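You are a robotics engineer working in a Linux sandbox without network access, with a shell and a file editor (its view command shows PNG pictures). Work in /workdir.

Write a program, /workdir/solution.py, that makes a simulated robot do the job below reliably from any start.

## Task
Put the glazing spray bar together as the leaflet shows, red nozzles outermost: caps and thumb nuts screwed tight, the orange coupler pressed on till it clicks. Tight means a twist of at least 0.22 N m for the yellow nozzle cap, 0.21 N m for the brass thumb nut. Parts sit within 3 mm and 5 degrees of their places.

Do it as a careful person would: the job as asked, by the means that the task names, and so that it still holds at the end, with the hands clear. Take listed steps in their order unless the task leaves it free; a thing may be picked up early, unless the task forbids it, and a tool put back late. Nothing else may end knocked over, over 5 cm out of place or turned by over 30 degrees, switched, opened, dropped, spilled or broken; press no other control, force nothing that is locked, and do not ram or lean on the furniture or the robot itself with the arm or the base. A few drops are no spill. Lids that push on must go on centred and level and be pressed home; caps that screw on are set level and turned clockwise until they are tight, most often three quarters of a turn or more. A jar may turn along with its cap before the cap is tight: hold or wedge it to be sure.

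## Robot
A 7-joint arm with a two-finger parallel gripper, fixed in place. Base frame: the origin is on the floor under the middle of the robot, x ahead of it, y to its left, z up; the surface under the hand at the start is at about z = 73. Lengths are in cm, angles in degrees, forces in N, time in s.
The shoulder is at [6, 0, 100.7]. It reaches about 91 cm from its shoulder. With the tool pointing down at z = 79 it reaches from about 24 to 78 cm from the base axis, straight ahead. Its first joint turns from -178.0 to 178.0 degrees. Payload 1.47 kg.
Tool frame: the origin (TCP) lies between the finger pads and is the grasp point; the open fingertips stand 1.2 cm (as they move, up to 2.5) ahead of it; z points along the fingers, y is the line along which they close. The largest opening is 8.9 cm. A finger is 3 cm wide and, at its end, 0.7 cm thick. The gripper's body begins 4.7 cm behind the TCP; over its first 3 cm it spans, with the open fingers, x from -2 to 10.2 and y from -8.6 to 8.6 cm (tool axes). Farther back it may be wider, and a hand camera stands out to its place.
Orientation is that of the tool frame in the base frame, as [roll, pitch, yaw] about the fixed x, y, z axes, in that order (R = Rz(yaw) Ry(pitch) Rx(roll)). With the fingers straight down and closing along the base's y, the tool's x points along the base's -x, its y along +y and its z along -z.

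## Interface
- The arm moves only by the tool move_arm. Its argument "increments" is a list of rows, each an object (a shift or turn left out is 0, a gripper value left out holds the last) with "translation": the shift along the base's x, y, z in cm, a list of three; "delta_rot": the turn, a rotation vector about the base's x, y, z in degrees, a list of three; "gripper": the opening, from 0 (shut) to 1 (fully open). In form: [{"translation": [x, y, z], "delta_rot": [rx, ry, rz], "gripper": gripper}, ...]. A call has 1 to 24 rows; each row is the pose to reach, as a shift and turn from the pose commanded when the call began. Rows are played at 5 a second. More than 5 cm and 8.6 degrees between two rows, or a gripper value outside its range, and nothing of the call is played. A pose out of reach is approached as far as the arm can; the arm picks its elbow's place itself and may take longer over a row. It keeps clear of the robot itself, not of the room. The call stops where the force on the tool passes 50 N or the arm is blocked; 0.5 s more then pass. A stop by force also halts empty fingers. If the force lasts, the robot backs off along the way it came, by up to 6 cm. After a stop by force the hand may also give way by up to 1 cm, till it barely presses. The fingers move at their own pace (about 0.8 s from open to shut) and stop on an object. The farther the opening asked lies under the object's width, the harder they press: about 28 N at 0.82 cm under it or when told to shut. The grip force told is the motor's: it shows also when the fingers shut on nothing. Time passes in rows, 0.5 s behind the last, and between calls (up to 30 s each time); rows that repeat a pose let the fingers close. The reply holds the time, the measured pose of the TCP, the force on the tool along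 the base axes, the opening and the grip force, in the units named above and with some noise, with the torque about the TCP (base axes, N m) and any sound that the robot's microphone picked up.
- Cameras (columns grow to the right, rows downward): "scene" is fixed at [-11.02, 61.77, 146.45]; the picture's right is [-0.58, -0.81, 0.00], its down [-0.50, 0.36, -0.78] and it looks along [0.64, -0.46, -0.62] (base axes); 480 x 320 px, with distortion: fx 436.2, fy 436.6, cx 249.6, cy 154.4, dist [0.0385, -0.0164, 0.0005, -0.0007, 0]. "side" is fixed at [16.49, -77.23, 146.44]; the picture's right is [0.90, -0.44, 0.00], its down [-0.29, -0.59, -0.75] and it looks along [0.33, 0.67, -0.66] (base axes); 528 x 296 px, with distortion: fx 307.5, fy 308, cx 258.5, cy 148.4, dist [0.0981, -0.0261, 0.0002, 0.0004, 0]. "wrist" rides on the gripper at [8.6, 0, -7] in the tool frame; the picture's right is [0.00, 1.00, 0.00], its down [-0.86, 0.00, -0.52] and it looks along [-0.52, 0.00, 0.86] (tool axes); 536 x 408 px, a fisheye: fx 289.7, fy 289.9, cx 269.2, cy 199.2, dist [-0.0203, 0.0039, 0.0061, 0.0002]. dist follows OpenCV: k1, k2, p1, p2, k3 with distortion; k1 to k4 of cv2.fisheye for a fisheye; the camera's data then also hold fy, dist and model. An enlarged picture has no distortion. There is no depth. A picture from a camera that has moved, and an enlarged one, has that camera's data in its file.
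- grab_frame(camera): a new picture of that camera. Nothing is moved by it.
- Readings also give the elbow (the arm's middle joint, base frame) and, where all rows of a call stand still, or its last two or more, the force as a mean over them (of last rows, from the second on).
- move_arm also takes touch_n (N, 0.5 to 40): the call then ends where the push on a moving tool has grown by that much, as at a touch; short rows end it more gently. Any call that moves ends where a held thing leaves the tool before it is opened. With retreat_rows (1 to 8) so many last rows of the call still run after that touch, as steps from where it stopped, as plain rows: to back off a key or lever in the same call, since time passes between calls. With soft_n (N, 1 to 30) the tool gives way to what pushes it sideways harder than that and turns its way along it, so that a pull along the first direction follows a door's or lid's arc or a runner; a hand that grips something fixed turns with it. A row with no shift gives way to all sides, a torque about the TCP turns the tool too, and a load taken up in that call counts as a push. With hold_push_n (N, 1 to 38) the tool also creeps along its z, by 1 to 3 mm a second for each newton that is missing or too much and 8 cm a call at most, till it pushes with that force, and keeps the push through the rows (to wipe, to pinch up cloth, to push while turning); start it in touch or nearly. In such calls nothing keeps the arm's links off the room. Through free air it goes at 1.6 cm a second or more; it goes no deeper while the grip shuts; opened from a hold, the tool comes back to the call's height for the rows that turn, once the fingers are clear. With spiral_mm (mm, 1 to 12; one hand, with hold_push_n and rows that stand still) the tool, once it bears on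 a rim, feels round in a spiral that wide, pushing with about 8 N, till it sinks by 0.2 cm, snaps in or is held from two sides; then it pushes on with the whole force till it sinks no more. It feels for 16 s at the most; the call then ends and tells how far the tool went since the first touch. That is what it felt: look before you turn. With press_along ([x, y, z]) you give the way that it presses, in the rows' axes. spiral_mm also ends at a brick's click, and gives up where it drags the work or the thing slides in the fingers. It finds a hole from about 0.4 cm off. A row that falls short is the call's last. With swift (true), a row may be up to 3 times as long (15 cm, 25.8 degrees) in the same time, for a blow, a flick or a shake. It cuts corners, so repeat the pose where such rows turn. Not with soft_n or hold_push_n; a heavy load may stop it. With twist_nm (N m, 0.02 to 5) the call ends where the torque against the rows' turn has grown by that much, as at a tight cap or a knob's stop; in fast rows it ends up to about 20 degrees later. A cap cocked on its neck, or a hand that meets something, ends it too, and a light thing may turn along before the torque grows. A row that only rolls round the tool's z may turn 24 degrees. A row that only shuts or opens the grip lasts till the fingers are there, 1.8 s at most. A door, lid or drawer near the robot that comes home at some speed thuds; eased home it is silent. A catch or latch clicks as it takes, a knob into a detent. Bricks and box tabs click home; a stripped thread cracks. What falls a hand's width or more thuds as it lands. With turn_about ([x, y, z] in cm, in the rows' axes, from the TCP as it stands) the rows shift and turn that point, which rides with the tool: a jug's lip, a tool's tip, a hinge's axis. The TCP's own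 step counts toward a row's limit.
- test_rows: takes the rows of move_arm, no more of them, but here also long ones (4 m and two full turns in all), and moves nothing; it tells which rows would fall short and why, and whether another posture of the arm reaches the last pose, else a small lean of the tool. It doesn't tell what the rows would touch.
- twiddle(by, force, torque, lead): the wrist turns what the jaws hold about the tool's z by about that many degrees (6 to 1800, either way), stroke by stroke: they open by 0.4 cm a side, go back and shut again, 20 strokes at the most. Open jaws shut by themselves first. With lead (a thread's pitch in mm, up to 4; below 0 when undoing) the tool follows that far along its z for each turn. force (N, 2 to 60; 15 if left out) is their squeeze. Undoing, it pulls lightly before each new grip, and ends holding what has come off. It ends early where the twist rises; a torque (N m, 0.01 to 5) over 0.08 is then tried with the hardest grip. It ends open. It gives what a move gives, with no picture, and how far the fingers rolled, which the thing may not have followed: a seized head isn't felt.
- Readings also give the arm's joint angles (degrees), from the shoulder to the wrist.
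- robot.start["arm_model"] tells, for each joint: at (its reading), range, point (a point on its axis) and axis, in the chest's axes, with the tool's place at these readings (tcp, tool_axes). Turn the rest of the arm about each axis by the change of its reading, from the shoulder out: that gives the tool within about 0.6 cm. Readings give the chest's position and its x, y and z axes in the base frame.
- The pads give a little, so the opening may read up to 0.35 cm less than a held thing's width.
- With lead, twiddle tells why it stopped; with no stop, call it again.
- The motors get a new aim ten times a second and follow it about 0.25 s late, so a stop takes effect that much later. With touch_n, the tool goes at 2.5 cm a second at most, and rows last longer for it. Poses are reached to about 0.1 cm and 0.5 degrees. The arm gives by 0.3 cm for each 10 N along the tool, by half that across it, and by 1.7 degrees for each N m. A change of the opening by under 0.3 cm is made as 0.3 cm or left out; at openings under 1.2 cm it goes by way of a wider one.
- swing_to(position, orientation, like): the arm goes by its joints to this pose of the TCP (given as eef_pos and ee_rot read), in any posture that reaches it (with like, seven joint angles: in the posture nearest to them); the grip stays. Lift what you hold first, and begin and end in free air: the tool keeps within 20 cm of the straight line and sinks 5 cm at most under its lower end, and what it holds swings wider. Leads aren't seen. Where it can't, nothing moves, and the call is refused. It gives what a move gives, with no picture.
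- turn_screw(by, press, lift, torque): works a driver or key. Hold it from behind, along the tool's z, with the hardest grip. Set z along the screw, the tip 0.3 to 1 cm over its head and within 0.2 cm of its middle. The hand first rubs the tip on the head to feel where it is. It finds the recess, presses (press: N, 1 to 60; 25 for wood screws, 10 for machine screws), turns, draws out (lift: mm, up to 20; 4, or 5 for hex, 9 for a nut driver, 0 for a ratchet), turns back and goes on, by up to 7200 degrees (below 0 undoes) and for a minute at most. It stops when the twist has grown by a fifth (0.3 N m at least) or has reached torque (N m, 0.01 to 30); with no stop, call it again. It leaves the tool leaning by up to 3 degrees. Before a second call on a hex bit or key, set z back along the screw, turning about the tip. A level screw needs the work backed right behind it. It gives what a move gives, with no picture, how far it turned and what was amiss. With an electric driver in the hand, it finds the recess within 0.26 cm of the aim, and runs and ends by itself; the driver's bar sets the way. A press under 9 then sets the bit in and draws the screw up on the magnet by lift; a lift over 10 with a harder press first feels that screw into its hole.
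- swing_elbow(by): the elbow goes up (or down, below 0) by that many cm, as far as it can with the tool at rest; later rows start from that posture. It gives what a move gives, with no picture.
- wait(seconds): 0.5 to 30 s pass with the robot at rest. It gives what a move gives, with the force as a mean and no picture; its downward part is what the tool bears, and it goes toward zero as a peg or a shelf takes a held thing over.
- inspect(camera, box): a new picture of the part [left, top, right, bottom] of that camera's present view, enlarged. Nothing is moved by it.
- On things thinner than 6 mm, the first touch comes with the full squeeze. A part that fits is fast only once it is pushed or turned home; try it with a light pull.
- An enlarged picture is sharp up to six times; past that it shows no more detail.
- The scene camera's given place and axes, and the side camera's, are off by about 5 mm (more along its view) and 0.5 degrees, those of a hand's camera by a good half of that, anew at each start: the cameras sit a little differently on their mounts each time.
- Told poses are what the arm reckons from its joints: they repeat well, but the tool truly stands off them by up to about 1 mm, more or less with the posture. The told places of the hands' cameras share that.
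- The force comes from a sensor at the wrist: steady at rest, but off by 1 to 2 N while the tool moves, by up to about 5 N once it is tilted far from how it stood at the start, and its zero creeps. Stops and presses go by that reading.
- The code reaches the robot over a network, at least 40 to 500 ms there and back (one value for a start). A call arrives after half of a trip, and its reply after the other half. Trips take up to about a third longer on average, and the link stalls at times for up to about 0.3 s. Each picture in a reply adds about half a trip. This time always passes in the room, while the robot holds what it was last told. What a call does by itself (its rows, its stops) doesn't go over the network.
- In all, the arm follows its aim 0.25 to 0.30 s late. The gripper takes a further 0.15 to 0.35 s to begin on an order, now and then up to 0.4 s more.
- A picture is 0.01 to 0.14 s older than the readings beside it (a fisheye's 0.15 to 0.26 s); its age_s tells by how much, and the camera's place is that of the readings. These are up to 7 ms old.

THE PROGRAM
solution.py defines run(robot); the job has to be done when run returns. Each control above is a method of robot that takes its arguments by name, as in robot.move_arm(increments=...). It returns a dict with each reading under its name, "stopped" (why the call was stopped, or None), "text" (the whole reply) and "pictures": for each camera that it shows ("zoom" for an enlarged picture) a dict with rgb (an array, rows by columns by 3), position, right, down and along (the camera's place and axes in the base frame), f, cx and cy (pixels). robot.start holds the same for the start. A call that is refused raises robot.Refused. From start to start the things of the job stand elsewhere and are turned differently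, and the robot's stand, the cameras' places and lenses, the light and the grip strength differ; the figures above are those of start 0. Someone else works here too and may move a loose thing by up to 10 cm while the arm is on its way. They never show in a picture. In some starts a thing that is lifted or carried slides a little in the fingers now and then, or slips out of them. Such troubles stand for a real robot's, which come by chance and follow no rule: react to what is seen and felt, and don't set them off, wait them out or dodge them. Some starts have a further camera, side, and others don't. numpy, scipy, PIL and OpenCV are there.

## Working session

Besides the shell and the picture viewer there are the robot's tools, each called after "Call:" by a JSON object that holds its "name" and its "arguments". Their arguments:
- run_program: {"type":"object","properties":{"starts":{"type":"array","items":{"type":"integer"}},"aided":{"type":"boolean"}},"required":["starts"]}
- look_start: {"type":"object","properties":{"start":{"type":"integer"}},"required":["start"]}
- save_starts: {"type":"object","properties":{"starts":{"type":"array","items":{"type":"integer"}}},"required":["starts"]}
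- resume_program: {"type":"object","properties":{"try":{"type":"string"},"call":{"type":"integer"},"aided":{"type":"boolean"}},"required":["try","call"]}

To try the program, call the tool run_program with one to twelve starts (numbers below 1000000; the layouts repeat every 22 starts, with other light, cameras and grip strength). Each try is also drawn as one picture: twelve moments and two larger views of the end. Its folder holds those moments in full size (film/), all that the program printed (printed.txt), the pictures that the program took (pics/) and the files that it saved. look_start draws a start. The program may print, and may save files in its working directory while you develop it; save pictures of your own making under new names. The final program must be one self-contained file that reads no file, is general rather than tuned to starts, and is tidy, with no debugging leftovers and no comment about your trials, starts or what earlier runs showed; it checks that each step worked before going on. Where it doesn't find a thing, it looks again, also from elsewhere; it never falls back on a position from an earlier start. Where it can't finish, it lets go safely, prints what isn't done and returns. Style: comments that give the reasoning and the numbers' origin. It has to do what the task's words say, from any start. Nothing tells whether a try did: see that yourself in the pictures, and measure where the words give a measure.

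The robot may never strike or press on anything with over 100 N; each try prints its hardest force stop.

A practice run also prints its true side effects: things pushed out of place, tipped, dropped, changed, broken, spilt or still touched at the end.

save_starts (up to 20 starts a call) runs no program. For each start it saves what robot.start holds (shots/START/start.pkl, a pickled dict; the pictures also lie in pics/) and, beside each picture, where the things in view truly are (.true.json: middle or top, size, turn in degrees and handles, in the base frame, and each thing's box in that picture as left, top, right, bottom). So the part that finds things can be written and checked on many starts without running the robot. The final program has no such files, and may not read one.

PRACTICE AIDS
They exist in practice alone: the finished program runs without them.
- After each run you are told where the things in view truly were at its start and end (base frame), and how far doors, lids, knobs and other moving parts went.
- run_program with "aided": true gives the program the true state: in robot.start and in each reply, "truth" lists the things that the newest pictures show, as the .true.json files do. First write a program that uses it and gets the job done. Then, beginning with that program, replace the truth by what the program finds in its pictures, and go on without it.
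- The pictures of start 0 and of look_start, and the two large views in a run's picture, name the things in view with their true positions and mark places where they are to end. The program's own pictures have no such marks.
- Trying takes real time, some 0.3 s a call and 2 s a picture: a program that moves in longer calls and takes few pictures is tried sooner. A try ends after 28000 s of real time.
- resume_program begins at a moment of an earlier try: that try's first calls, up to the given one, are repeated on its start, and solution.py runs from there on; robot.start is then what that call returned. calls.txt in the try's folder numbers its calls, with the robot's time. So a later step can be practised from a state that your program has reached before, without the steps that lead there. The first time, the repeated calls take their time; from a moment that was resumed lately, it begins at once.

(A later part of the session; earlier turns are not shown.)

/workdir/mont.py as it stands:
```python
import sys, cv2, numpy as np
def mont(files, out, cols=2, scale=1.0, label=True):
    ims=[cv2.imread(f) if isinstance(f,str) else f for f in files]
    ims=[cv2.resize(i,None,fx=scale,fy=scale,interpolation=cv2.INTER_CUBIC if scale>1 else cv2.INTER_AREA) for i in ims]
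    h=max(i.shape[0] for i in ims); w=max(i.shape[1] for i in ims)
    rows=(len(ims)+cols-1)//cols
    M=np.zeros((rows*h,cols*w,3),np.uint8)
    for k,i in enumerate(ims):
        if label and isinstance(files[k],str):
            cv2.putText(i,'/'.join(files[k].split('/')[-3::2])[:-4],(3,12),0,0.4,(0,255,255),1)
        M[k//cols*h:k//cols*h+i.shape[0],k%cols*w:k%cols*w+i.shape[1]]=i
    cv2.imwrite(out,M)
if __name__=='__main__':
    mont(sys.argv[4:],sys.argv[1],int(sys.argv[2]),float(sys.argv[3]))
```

```bash
cd /workdir && ls && ls runs | tail -12 && grep -v '^   #' runs/024_start44/log.txt | head -120
```

```text
__pycache__
build.py
dev
ed.py
lg.sh
log.txt
mont.py
nut.py
pics
runs
shots
sm.py
solution.py
src
src_bak5
src_bak6
start0
tmp
023_start24
023_start25
023_start26
023_start28
023_start29
023_start31
023_start33
024_start44
024_start45
024_start49
024_start50
024_start52
SURVEY bar [58.05 -14.90 73.00 t0.0 y90] tray [61.20 33.40 73.00 t0.0 y90] leaflet [78.70 -10.00 73.00 t0.0 y6] 22 gre(48,-25) yel(84,18) ora(50,-49) blu(56,54) blu(71,36) yel(46,38) yel(82,18) blu(70,9) blu(58,20) yel(72,-5) yel(59,-49) yel(47,27) red(65,49) red(72,18) gre(45,-11) yel(47,7) gre(38,16) gre(47,-2) gre(88,13) gre(93,14) gre(85,13) gre(91,13)
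 fit calibrate housing d [-0.69, 0.21, -0.34] tilt 0.0 m 0.336 pic 8
 fit calibrate housing d [-0.57, -0.05, -0.03] tilt 0.2 m 0.332 pic 9
 fit calibrate housing d [-0.69, 0.36, -0.11] tilt 0.0 m 0.317 pic 10
 fit calibrate housing d [-0.22, 0.3, -0.16] tilt 0.1 m 0.35 pic 11
 fit calibrate housing d [-0.88, -0.12, -0.12] tilt 0.0 m 0.333 pic 12
 fit calibrate housing d [-0.42, 0.14, -0.1] tilt 0.0 m 0.307 pic 13
 fit calibrate housing d [-0.36, 0.31, -0.08] tilt 0.8 m 0.381 pic 14
 fit calibrate housing d [-0.26, 0.51, -0.04] tilt 0.1 m 0.319 pic 15
 fit calibrate housing d [0.07, 0.15, -0.15] tilt 0.1 m 0.314 pic 16
 fit calibrate housing d [-0.41, -0.06, 0.11] tilt 0.1 m 0.344 pic 17
SETBACK the housing's ring wasn't seen
SURVEY bar [58.05 -14.90 73.04 t0.0 y90] tray [61.20 33.75 73.04 t0.0 y90] leaflet [78.35 -10.00 73.04 t0.0 y6] 22 gre(48,-25) blu(56,52) ora(50,-47) yel(84,18) yel(58,-49) blu(71,36) blu(57,20) yel(58,-46) yel(72,-5) yel(46,39) yel(47,27) red(65,49) yel(46,7) red(72,17) gre(38,16) gre(45,-11) blu(70,9) gre(48,-66) gre(47,-2) gre(108,-28) gre(105,-29) gre(94,13)
 fit calibrate housing d [-0.69, 0.22, -0.31] tilt 0.0 m 0.336 pic 26
 fit calibrate housing d [-0.55, -0.06, -0.07] tilt 0.1 m 0.326 pic 27
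 fit calibrate housing d [-0.7, 0.39, -0.14] tilt 0.0 m 0.311 pic 28
 fit calibrate housing d [-0.17, 0.3, -0.14] tilt 0.2 m 0.359 pic 29
 fit calibrate housing d [-0.89, -0.17, -0.11] tilt 0.0 m 0.362 pic 30
 fit calibrate housing d [-0.5, 0.17, -0.11] tilt 0.0 m 0.315 pic 31
 fit calibrate housing d [-0.36, 0.29, -0.11] tilt 0.8 m 0.386 pic 32
 fit calibrate housing d [-0.36, 0.47, -0.13] tilt 0.1 m 0.338 pic 33
 fit calibrate housing d [0.1, 0.05, 0.1] tilt 0.1 m 0.326 pic 34
 fit calibrate housing d [-0.21, -0.2, -0.07] tilt 0.1 m 0.328 pic 35
SETBACK the housing's ring wasn't seen
SURVEY bar [58.05 -14.90 73.05 t0.0 y90] tray [61.30 33.40 73.05 t0.0 y90] leaflet [78.45 -9.30 73.05 t0.0 y6] 21 gre(48,-25) blu(56,52) blu(72,37) ora(50,-49) yel(46,7) yel(83,18) yel(46,39) yel(47,27) blu(71,10) yel(60,-49) blu(58,20) yel(73,-6) gre(47,-2) red(66,49) gre(45,-11) red(73,17) gre(38,17) red(70,18) gre(91,-30) gre(88,-30) gre(97,-30)
 fit calibrate housing d [-0.69, 0.2, -0.31] tilt 0.0 m 0.337 pic 44
 fit calibrate housing d [-0.56, -0.05, -0.07] tilt 0.0 m 0.326 pic 45
 fit calibrate housing d [-0.67, 0.42, -0.11] tilt 0.0 m 0.307 pic 46
 fit calibrate housing d [-0.39, 0.38, 0.04] tilt 0.0 m 0.358 pic 47
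 fit calibrate housing d [-0.9, -0.15, -0.12] tilt 0.1 m 0.346 pic 48
 fit calibrate housing d [-0.42, 0.16, -0.12] tilt 0.0 m 0.311 pic 49
 fit calibrate housing d [-0.35, 0.28, -0.1] tilt 0.8 m 0.386 pic 50
 fit calibrate housing d [-0.27, 0.46, -0.17] tilt 0.1 m 0.333 pic 51
 fit calibrate housing d [0.05, 0.2, -0.13] tilt 0.1 m 0.311 pic 52
 fit calibrate housing d [-0.21, -0.2, -0.09] tilt 0.1 m 0.329 pic 53
SETBACK the housing's ring wasn't seen
SURVEY bar [58.05 -14.90 73.05 t0.0 y90] tray [61.30 33.50 73.05 t0.0 y90] leaflet [78.45 -9.90 73.05 t0.0 y6] 22 gre(48,-25) yel(84,18) blu(56,53) ora(50,-49) blu(70,9) blu(72,36) blu(58,20) yel(46,38) yel(47,27) yel(72,-5) yel(59,-49) red(72,17) yel(46,7) red(66,49) gre(45,-11) gre(38,17) gre(47,-2) gre(85,13) gre(103,-30) gre(92,14) gre(105,-29) gre(88,13)
 fit calibrate housing d [-0.66, 0.22, -0.32] tilt 0.0 m 0.337 pic 62
 fit calibrate housing d [-0.56, -0.05, -0.04] tilt 0.2 m 0.33 pic 63
 fit calibrate housing d [-0.72, 0.34, -0.15] tilt 0.0 m 0.331 pic 64
 fit calibrate housing d [-0.4, 0.37, 0.07] tilt 0.1 m 0.363 pic 65
 fit calibrate housing d [-0.91, -0.17, -0.11] tilt 0.1 m 0.346 pic 66
 fit calibrate housing d [-0.41, 0.14, -0.12] tilt 0.0 m 0.315 pic 67
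 fit calibrate housing d [-0.34, 0.31, -0.01] tilt 0.3 m 0.376 pic 68
 fit calibrate housing d [-0.18, 0.49, 0.07] tilt 0.0 m 0.354 pic 69
 fit calibrate housing d [-0.11, -0.12, 0.1] tilt 0.0 m 0.356 pic 70
 fit calibrate housing d [-0.44, -0.07, 0.09] tilt 0.0 m 0.345 pic 71
SETBACK the housing's ring wasn't seen
SURVEY bar [58.05 -14.90 73.05 t0.0 y90] tray [61.06 33.24 73.05 t0.0 y89] leaflet [78.35 -10.04 73.05 t0.0 y5] 21 gre(47,-25) blu(56,51) yel(84,18) ora(50,-47) blu(56,54) blu(71,36) yel(58,-48) blu(58,20) yel(46,38) yel(72,-6) yel(47,27) yel(46,8) blu(70,9) red(72,17) red(65,49) gre(38,16) gre(45,-11) gre(47,-2) gre(106,-29) gre(104,-61) gre(101,-58)
 fit calibrate housing d [-0.66, 0.24, -0.34] tilt 0.1 m 0.325 pic 80
 fit calibrate housing d [-0.58, -0.01, 0.01] tilt 0.1 m 0.309 pic 81
 fit calibrate housing d [-0.72, 0.34, -0.13] tilt 0.0 m 0.317 pic 82
 fit calibrate housing d [-0.2, 0.3, -0.08] tilt 0.2 m 0.341 pic 83
 fit calibrate housing d [-0.9, -0.16, -0.09] tilt 0.0 m 0.337 pic 84
 fit calibrate housing d [-0.41, 0.15, -0.08] tilt 0.0 m 0.311 pic 85
 fit calibrate housing d [-0.34, 0.3, -0.02] tilt 0.2 m 0.372 pic 86
 fit calibrate housing d [-0.24, 0.5, 0.07] tilt 0.0 m 0.344 pic 87
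 fit calibrate housing d [0.06, 0.08, -0.14] tilt 0.1 m 0.325 pic 88
 fit calibrate housing d [-0.44, -0.07, 0.09] tilt 0.1 m 0.345 pic 89
SETBACK the housing's ring wasn't seen
SURVEY bar [58.05 -14.90 73.03 t0.0 y90] tray [61.30 33.40 73.03 t0.0 y90] leaflet [78.80 -9.65 73.03 t0.0 y6] 22 gre(48,-25) blu(56,52) blu(72,37) ora(50,-49) yel(46,39) yel(46,7) yel(47,27) yel(83,18) blu(71,10) yel(60,-49) red(66,49) yel(73,-6) blu(58,20) gre(47,-2) gre(45,-11) red(72,17) gre(34,22) gre(38,17) gre(90,-30) gre(84,13) gre(98,-30) gre(87,13)
 fit calibrate housing d [-0.66, 0.23, -0.31] tilt 0.0 m 0.329 pic 98
 fit calibrate housing d [-0.59, 0.02, 0.05] tilt 0.0 m 0.321 pic 99
 fit calibrate housing d [-0.74, 0.36, -0.15] tilt 0.0 m 0.347 pic 100
 fit calibrate housing d [-0.21, 0.3, -0.16] tilt 0.1 m 0.346 pic 101
 fit calibrate housing d [-0.88, -0.2, -0.11] tilt 0.1 m 0.342 pic 102
 fit calibrate housing d [-0.42, 0.14, -0.08] tilt 0.0 m 0.313 pic 103
 fit calibrate housing d [-0.3, 0.35, -0.02] tilt 0.3 m 0.374 pic 104
 fit calibrate housing d [-0.21, 0.51, 0.11] tilt 0.1 m 0.356 pic 105
 fit calibrate housing d [0.06, 0.19, -0.14] tilt 0.1 m 0.316 pic 106
 fit calibrate housing d [-0.44, -0.06, 0.1] tilt 0.0 m 0.344 pic 107
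SETBACK the housing's ring wasn't seen
SURVEY bar [58.05 -14.90 73.04 t0.0 y90] tray [61.30 33.75 73.04 t0.0 y90] leaflet [78.45 -9.65 73.04 t0.0 y6] 20 gre(48,-25) yel(84,18) ora(50,-49) blu(56,53) yel(46,38) blu(58,20) blu(71,36) blu(70,9) yel(72,-5) yel(47,27) yel(59,-49) red(72,18) red(66,49) gre(45,-11) yel(46,7) gre(38,17) gre(47,-2) gre(86,-31) gre(93,14) gre(89,-31)
 fit calibrate housing d [-0.68, 0.19, -0.3] tilt 0.0 m 0.333 pic 116
 fit calibrate housing d [-0.5, -0.06, -0.03] tilt 0.1 m 0.325 pic 117
 fit calibrate housing d [-0.7, 0.39, -0.12] tilt 0.0 m 0.323 pic 118
 fit calibrate housing d [-0.42, 0.38, 0.08] tilt 0.1 m 0.37 pic 119
 fit calibrate housing d [-0.88, -0.18, -0.09] tilt 0.1 m 0.338 pic 120
 fit calibrate housing d [-0.45, 0.15, -0.09] tilt 0.0 m 0.314 pic 121
 fit calibrate housing d [-0.32, 0.28, -0.03] tilt 0.2 m 0.357 pic 122
 fit calibrate housing d [-0.19, 0.27, 0.11] tilt 0.0 m 0.351 pic 123
 fit calibrate housing d [-0.15, -0.06, -0.11] tilt 0.1 m 0.322 pic 124
 fit calibrate housing d [-0.34, -0.23, 0.14] tilt 0.1 m 0.355 pic 125
SETBACK the housing's ring wasn't seen
SURVEY bar [58.05 -14.90 73.03 t0.0 y90] tray [61.20 33.65 73.03 t0.0 y90] leaflet [78.35 -10.10 73.03 t0.0 y6] 22 gre(47,-25) blu(56,52) ora(50,-47) yel(84,18) yel(58,-49) blu(71,36) yel(82,18) blu(58,20) yel(58,-47) yel(46,39) yel(72,-6) yel(47,27) yel(46,7) red(65,49) gre(38,16) red(72,17) gre(45,-11) blu(70,9) gre(47,-2) gre(108,-28) gre(105,-29) gre(48,-63)
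 fit calibrate housing d [-0.68, 0.19, -0.35] tilt 0.0 m 0.33 pic 134
 fit calibrate housing d [-0.65, 0.09, 0.11] tilt 0.1 m 0.338 pic 135
 fit calibrate housing d [-0.66, 0.35, -0.0] tilt 0.0 m 0.22 pic 136
 fit calibrate housing d [-0.4, 0.38, 0.06] tilt 0.0 m 0.359 pic 137
 fit calibrate housing d [-0.91, -0.16, -0.14] tilt 0.0 m 0.34 pic 138
 fit calibrate housing d [-0.46, 0.16, -0.12] tilt 0.0 m 0.319 pic 139
 fit calibrate housing d [-0.29, 0.38, -0.0] tilt 0.4 m 0.375 pic 140
 fit calibrate housing d [-0.24, 0.5, 0.0] tilt 0.0 m 0.346 pic 141
 fit calibrate housing d [0.06, 0.02, 0.11] tilt 0.1 m 0.333 pic 142
 fit calibrate housing d [-0.44, -0.07, 0.05] tilt 0.1 m 0.343 pic 143
SETBACK the housing's ring wasn't seen
SURVEY bar [58.05 -14.90 73.06 t0.0 y90] tray [61.30 33.40 73.06 t0.0 y90] leaflet [78.80 -9.65 73.06 t0.0 y6] 21 gre(48,-25) blu(56,51) blu(72,37) blu(56,54) yel(47,27) ora(50,-49) yel(46,7) yel(46,39) yel(83,18) blu(71,10) yel(60,-49) blu(58,20) yel(73,-6) gre(47,-2) red(66,49) gre(45,-11) red(73,17) gre(38,17) gre(90,-30) gre(87,13) gre(83,13)
 fit calibrate housing d [-0.66, 0.23, -0.33] tilt 0.0 m 0.337 pic 152
 fit calibrate housing d [-0.57, -0.04, -0.02] tilt 0.2 m 0.321 pic 153
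 fit calibrate housing d [-0.66, 0.35, -0.05] tilt 0.0 m 0.229 pic 154
 fit calibrate housing d [-0.34, 0.38, 0.06] tilt 0.1 m 0.383 pic 155
 fit calibrate housing d [-0.9, -0.17, -0.12] tilt 0.1 m 0.34 pic 156
 fit calibrate housing d [-0.42, 0.15, -0.1] tilt 0.0 m 0.322 pic 157
 fit calibrate housing d [-0.36, 0.25, -0.08] tilt 0.5 m 0.368 pic 158
 fit calibrate housing d [-0.2, 0.26, 0.07] tilt 0.0 m 0.329 pic 159
 fit calibrate housing d [0.02, 0.13, 0.07] tilt 0.0 m 0.333 pic 160
 fit calibrate housing d [-0.46, -0.03, 0.09] tilt 0.0 m 0.343 pic 161
SETBACK the housing's ring wasn't seen
SURVEY bar [58.05 -14.90 73.05 t0.0 y90] tray [61.30 33.40 73.05 t0.0 y90] leaflet [78.45 -10.00 73.05 t0.0 y6] 21 gre(48,-25) yel(84,18) blu(56,53) ora(50,-49) blu(70,9) blu(72,36) yel(46,38) blu(58,20) yel(47,27) yel(72,-5) yel(59,-49) red(72,18) red(66,49) yel(46,7) gre(45,-10) gre(38,17) gre(47,-2) gre(88,13) gre(92,14) gre(84,13) gre(103,-30)
 fit calibrate housing d [-0.68, 0.19, -0.32] tilt 0.0 m 0.336 pic 170
 fit calibrate housing d [-0.64, 0.1, 0.1] tilt 0.1 m 0.344 pic 171
 fit calibrate housing d [-0.72, 0.34, -0.11] tilt 0.0 m 0.311 pic 172
 fit calibrate housing d [-0.17, 0.3, -0.14] tilt 0.1 m 0.348 pic 173
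 fit calibrate housing d [-0.88, -0.11, -0.12] tilt 0.0 m 0.336 pic 174
 fit calibrate housing d [-0.4, 0.23, 0.13] tilt 0.0 m 0.327 pic 175
 fit calibrate housing d [-0.35, 0.31, -0.1] tilt 0.8 m 0.387 pic 176
 fit calibrate housing d [-0.22, 0.51, 0.09] tilt 0.1 m 0.361 pic 177
 fit calibrate housing d [0.06, 0.19, -0.13] tilt 0.0 m 0.321 pic 178
 fit calibrate housing d [-0.29, -0.22, 0.06] tilt 0.0 m 0.337 pic 179
SETBACK the housing's ring wasn't seen
```

```bash
cd /workdir && wc -l src/*.py dev/*.py && cat dev/drop2.py && cat dev/full.py && cat dev/hooks.py
```

```text
    13 src/s0_head.py
   105 src/s1_math.py
    63 src/s2_shapes.py
   137 src/s2b_parts.py
   185 src/s3_view.py
    57 src/s5_kin.py
   197 src/s6_room.py
   190 src/s6b_survey.py
    88 src/s6c_examine.py
   173 src/s7_arm.py
   268 src/s8_plan.py
   618 src/s9_job.py
    17 dev/barov.py
    83 dev/base.py
    30 dev/cal1.py
    15 dev/cal2.py
    13 dev/chk9.py
    27 dev/col.py
    34 dev/collect.py
    23 dev/cover.py
     8 dev/crop.py
    54 dev/dims.py
    29 dev/dims2.py
    26 dev/drop.py
    44 dev/drop2.py
    11 dev/edge.py
     3 dev/ex.py
     4 dev/full.py
    29 dev/geo.py
    12 dev/heldall.py
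     9 dev/heldpic.py
    41 dev/hooks.py
    19 dev/lib.py
    46 dev/meas.py
    61 dev/mech1.py
     8 dev/mkstate.py
    29 dev/near.py
     8 dev/pics.py
    16 dev/rt.py
    28 dev/rt2.py
    15 dev/side.py
    25 dev/spy.py
     4 dev/state.py
    12 dev/t1.py
    29 dev/t2.py
    35 dev/t3.py
    13 dev/t4.py
  2954 total
# recovery test for the grey parts only: filter and cover are let fall several times near the housing
RNG=[None]; COUNT={FILTER:0,COVER:0}; _hover=Job.hover
def hover_(job,seat,rolls):
    arm=job.arm
    if RNG[0] is None: RNG[0]=np.random.default_rng(int(abs(job.room.bar.p[0])*1000)+11)
    rng=RNG[0]
    if COUNT[seat.kind]<(1 if seat.kind is FILTER else 3):
        COUNT[seat.kind]+=1; job.reset=True
        p=job.room.bar.outer([rng.uniform(-3,8),rng.uniform(-5,5),rng.uniform(12,15)])
        with suppress(NoWay): arm.travel(Pose(p,hand_axes(job.kinematics.bearing(p)+rng.uniform(-90,90),rng.uniform(-12,12))))
        say('TESTDROP',seat.kind.name,job.room.bar.inner(arm.pose.p)); arm.held=None; arm.grip(arm.opening+2); arm.rest()
        raise Setback('test drop')
    _hover(job,seat,rolls)
Job.hover=hover_
_work=Job.work
def work_(job):
    for s in job.room.seats:
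        if s.kind not in COUNT: s.done=s.skipped=True
    for _ in range(2):
        _work(job)
        seat=job.room.next_seat
        if not seat: break
        say('GAVE UP',seat.kind.name); print('GAVE UP',seat.kind.name)
        if seat.kind is COVER: break
        seat.done=seat.skipped=True
Job.work=work_
Room.fitted=property(lambda self:[Part(s.kind,self.bar*s.home) for s in self.seats if s.done and self.bar and not hasattr(s,'skipped')])
_mb=Job.measure_bar
def mb_(job):
    sk=[s for s in job.room.seats if hasattr(s,'skipped')]
    for s in sk: s.done=False
    try: _mb(job)
    finally:
        for s in sk: s.done=True
Job.measure_bar=mb_
_bar=Chart.bar
def bar_(chart):
    sk=[s for s in chart.room.seats if hasattr(s,'skipped')]
    old=[s.done for s in sk]
    for s in sk: s.done=False
    try: return _bar(chart)
    finally:
        for s,o in zip(sk,old): s.done=o
Chart.bar=bar_
_run=run; JOBS=[]; hook(Job,'__init__',lambda a,r,t:JOBS.append(a[0]))
def run(robot):
    try: _run(Spy(robot))
    finally: finish(JOBS[0])
def hook(owner,name,show):
    f=getattr(owner,name) if not isinstance(owner,dict) else owner[name]
    def g(*a,**k):
        old=TAG[0]
        if name in('look_at','look_at_held','aim','look_at_seat','calibrate','measure_bar','sweep'): TAG[0]=name
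        t=time.process_time()
        try: r=f(*a,**k)
        finally: TAG[0]=old
        show(a,r,time.process_time()-t); return r
    if isinstance(owner,dict): owner[name]=g
    else: setattr(owner,name,g)
def note(**k): PICS[-1].update({a:(b.p,b.R) if isinstance(b,Pose) else b for a,b in k.items()})
SHAPES={k.shape:k.name for k in(FILTER,STRAINER,RED,GREEN,CAP,COVER,NUT,COUPLER)}; SHAPES.update({COVER.mark:'cover',HOUSING:'housing',PORT:'port',STUD:'stud'})
G=globals()
hook(G,'fit',lambda a,r,t:(say(' fit',TAG[0] or '-',SHAPES[a[1]],'d',r[0].p-a[2].p,'tilt',round(r[0].tilt,1),'m',r[1],'pic',len(PICS)-1),r[1]>PICS[-1].get('merit',0) and note(shape=SHAPES[a[1]],guess=a[2],pose=r[0],merit=r[1])))
hook(G,'examine',lambda a,r,t:(say(' examine',a[1].kind.name,a[1].pose,'->',r[1].name,r[2],'m',r[0],'pic',len(PICS)-1,f'{t:.1f}s'),note(shape=r[1].name,kind0=a[1].kind.name,guess=a[1].pose,pose=r[2],merit=r[0],examined=a[1].examined)))
def held_(a,r,t):
    arm=a[0].arm; say(' held',r,arm.hold.p,'axis',arm.hold.axis,'m',round(max(REF[-5:]),2),'pic',len(PICS)-1); note(shape=arm.held.kind.name,pose=arm.pose*arm.hold,merit=max(REF[-5:]))
REF=[]; hook(G,'refine',lambda a,r,t:REF.append(r[1]))
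hook(Job,'look_at_held',held_)
hook(Job,'grab',lambda a,r,t:say(' grabbed',a[1].kind.name,'hold',a[0].arm.hold.p,'tool',a[2].pose,'after',a[2].lean_after,'drop',a[2].drop,'w',a[0].arm.opening))
hook(Job,'sink',lambda a,r,t:say(' sink short',r,'side',((a[0].arm.pose*a[0].arm.hold).p-(a[2]*a[0].arm.hold).p)[:2],'F',a[0].arm.force))
hook(Job,'screw',lambda a,r,t:(say(' screwed',round(r),round(sum(x for x in TURN if x<0)),'Tz',a[0].arm.torque[2]),TURN.clear()))
hook(Job,'press',lambda a,r,t:say(' pressed',r))
TURN=[]; hook(Job,'stroke',lambda a,r,t:TURN.append(r))
hook(Job,'check',lambda a,r,t:say('CHECK',a[1].kind.name,a[1].done,'m',PICS[-1].get('merit'),r and a[0].room.bar.inner(r.p)-a[1].home.p,r and r.tilt))
hook(Job,'calibrate',lambda a,r,t:say('mount',a[0].arm.mount.p,'z',a[0].room.z))
hook(Job,'read_sweep',lambda a,r,t:say('SURVEY bar',a[0].room.bar,'tray',a[0].room.tray,'leaflet',a[0].room.leaflet,len(a[0].room.loose),' '.join(f'{p.kind.colour[:3]}({p.pose.p[0]:.0f},{p.pose.p[1]:.0f})' for p in a[0].room.loose)))
hook(Job,'measure_bar',lambda a,r,t:say('bar',a[0].room.bar))
hook(Planner,'put_down',lambda a,r,t:say(' put_down',r,f'{t:.1f}s'))
_si=Setback.__init__
def _init(s,*a): Exception.__init__(s,*a); say('SETBACK' if type(s) is Setback else ' noway',*a)
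Setback.__init__=_init
def finish(job):
    r=job.room; P=lambda p:p and (p.p,p.R)
    dump(mount=P(job.arm.mount),tone=r.tone,table=P(r.table),half=r.table_half,bar=P(r.bar),tray=P(r.tray),leaflet=P(r.leaflet),shoulder=r.shoulder)
hook(Job,'drag',lambda a,r,t:say(' DRAGGED',a[1].kind.name,a[2].pose,'to',a[0].room.bar.inner(a[1].middle)))
hook(Job,'choose_grasp',lambda a,r,t:a[1].examined and say(' choose',a[1].kind.name,a[0].room.bar.inner(a[1].middle),round(a[1].pose.tilt),r and f'tilt {r.pose.tilt:.0f} yaw {r.pose.yaw:.0f} w {r.width:.1f} o {r.opening:.1f} after {r.lean_after if r.lean_after is None else round(r.lean_after)} m {r.merit:.2f}',f'{t:.1f}s'))
_print=print
def print(*a,**k):
    if 'file' in k or not str(a[0]).startswith('Setback'): _print(*a,**k)
```

```bash
cd /workdir && cat dev/pics.py dev/lib.py dev/ex.py && python3 dev/pics.py 4 0.7 024/44:8 024/44:9 024/44:10 024/44:11 024/44:12 024/44:14 024/44:16 024/44:17
```

```text
exec(open('/workdir/dev/lib.py').read())
KN={k.name:k.shape for k in(FILTER,STRAINER,RED,GREEN,CAP,COVER,NUT,COUPLER)}; KN.update(housing=HOUSING,port=PORT,stud=STUD)
ims=[]; C={}
for a in sys.argv[3:]:
    run,i=a.split(':'); run=run.replace('/','_start'); D=C.get(run) or C.setdefault(run,load(run)); i=int(i); v=viewof(D,i); p=D['pics'][i]
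    im=overlay(v,KN[p['shape']],Pose(*p['pose'])) if 'pose' in p else bgr(v)
    cv2.putText(im,a,(5,25),0,0.8,(0,255,255),2); ims.append(im)
mont(ims,'tmp/m.png',int(sys.argv[1]),float(sys.argv[2]))
import sys,glob,pickle,json,time; sys.path+=['/workdir']
for _f in sorted(glob.glob('/workdir/src/s*.py')): exec(compile(open(_f).read(),_f,'exec'))
from mont import mont
def overlay(v,sh,pose,screens=(),im=None):
    im=v.rgb[...,::-1].copy() if im is None else im; P,T=visible_edges(v,sh,pose,screens)
    for u in v.project(pose.outer(P)): cv2.circle(im,tuple((u*16).round().astype(int)),16,(255,255,255) if im[int(u[1]),int(u[0])].mean()<110 else (0,0,255),-1,cv2.LINE_AA,4)
    return im
def truth(s):
    T={}
    for f in glob.glob(f'/workdir/shots/{s}/pics/*.true.json'):
        for t in json.load(open(f))['things']: T[(t['name'],tuple(t['centre']))]=t
    return list(T.values())
def load(run):
    D=pickle.load(open(glob.glob(f'/workdir/runs/{run}*/log.pkl')[0] if '_' not in str(run) else f'/workdir/runs/{run}/log.pkl','rb'))
    for p in D['pics']: p['rgb']=cv2.imdecode(p.pop('png'),1)
    return D
def rpose(r): return Pose(r['eef_pos'],Rotation.from_euler('xyz',r['ee_rot'],degrees=True).as_matrix())
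def viewof(D,i): p=D['pics'][i]; return View(p,rpose(p['r'])*Pose(*D['mount']))
def bgr(p): return (p['rgb'] if isinstance(p,dict) else p.rgb)[...,::-1].copy()
exec(open('/workdir/dev/lib.py').read())
def roomof(D):
    room=Room(D['shoulder']); room.table=Pose(*D['table']); room.table_half=D['half']; room.bar=Pose(*D['bar']); room.tray=D['tray'] and Pose(*D['tray']); room.leaflet=D['leaflet'] and Pose(*D['leaflet']); room.tone=D['tone']; return room
```

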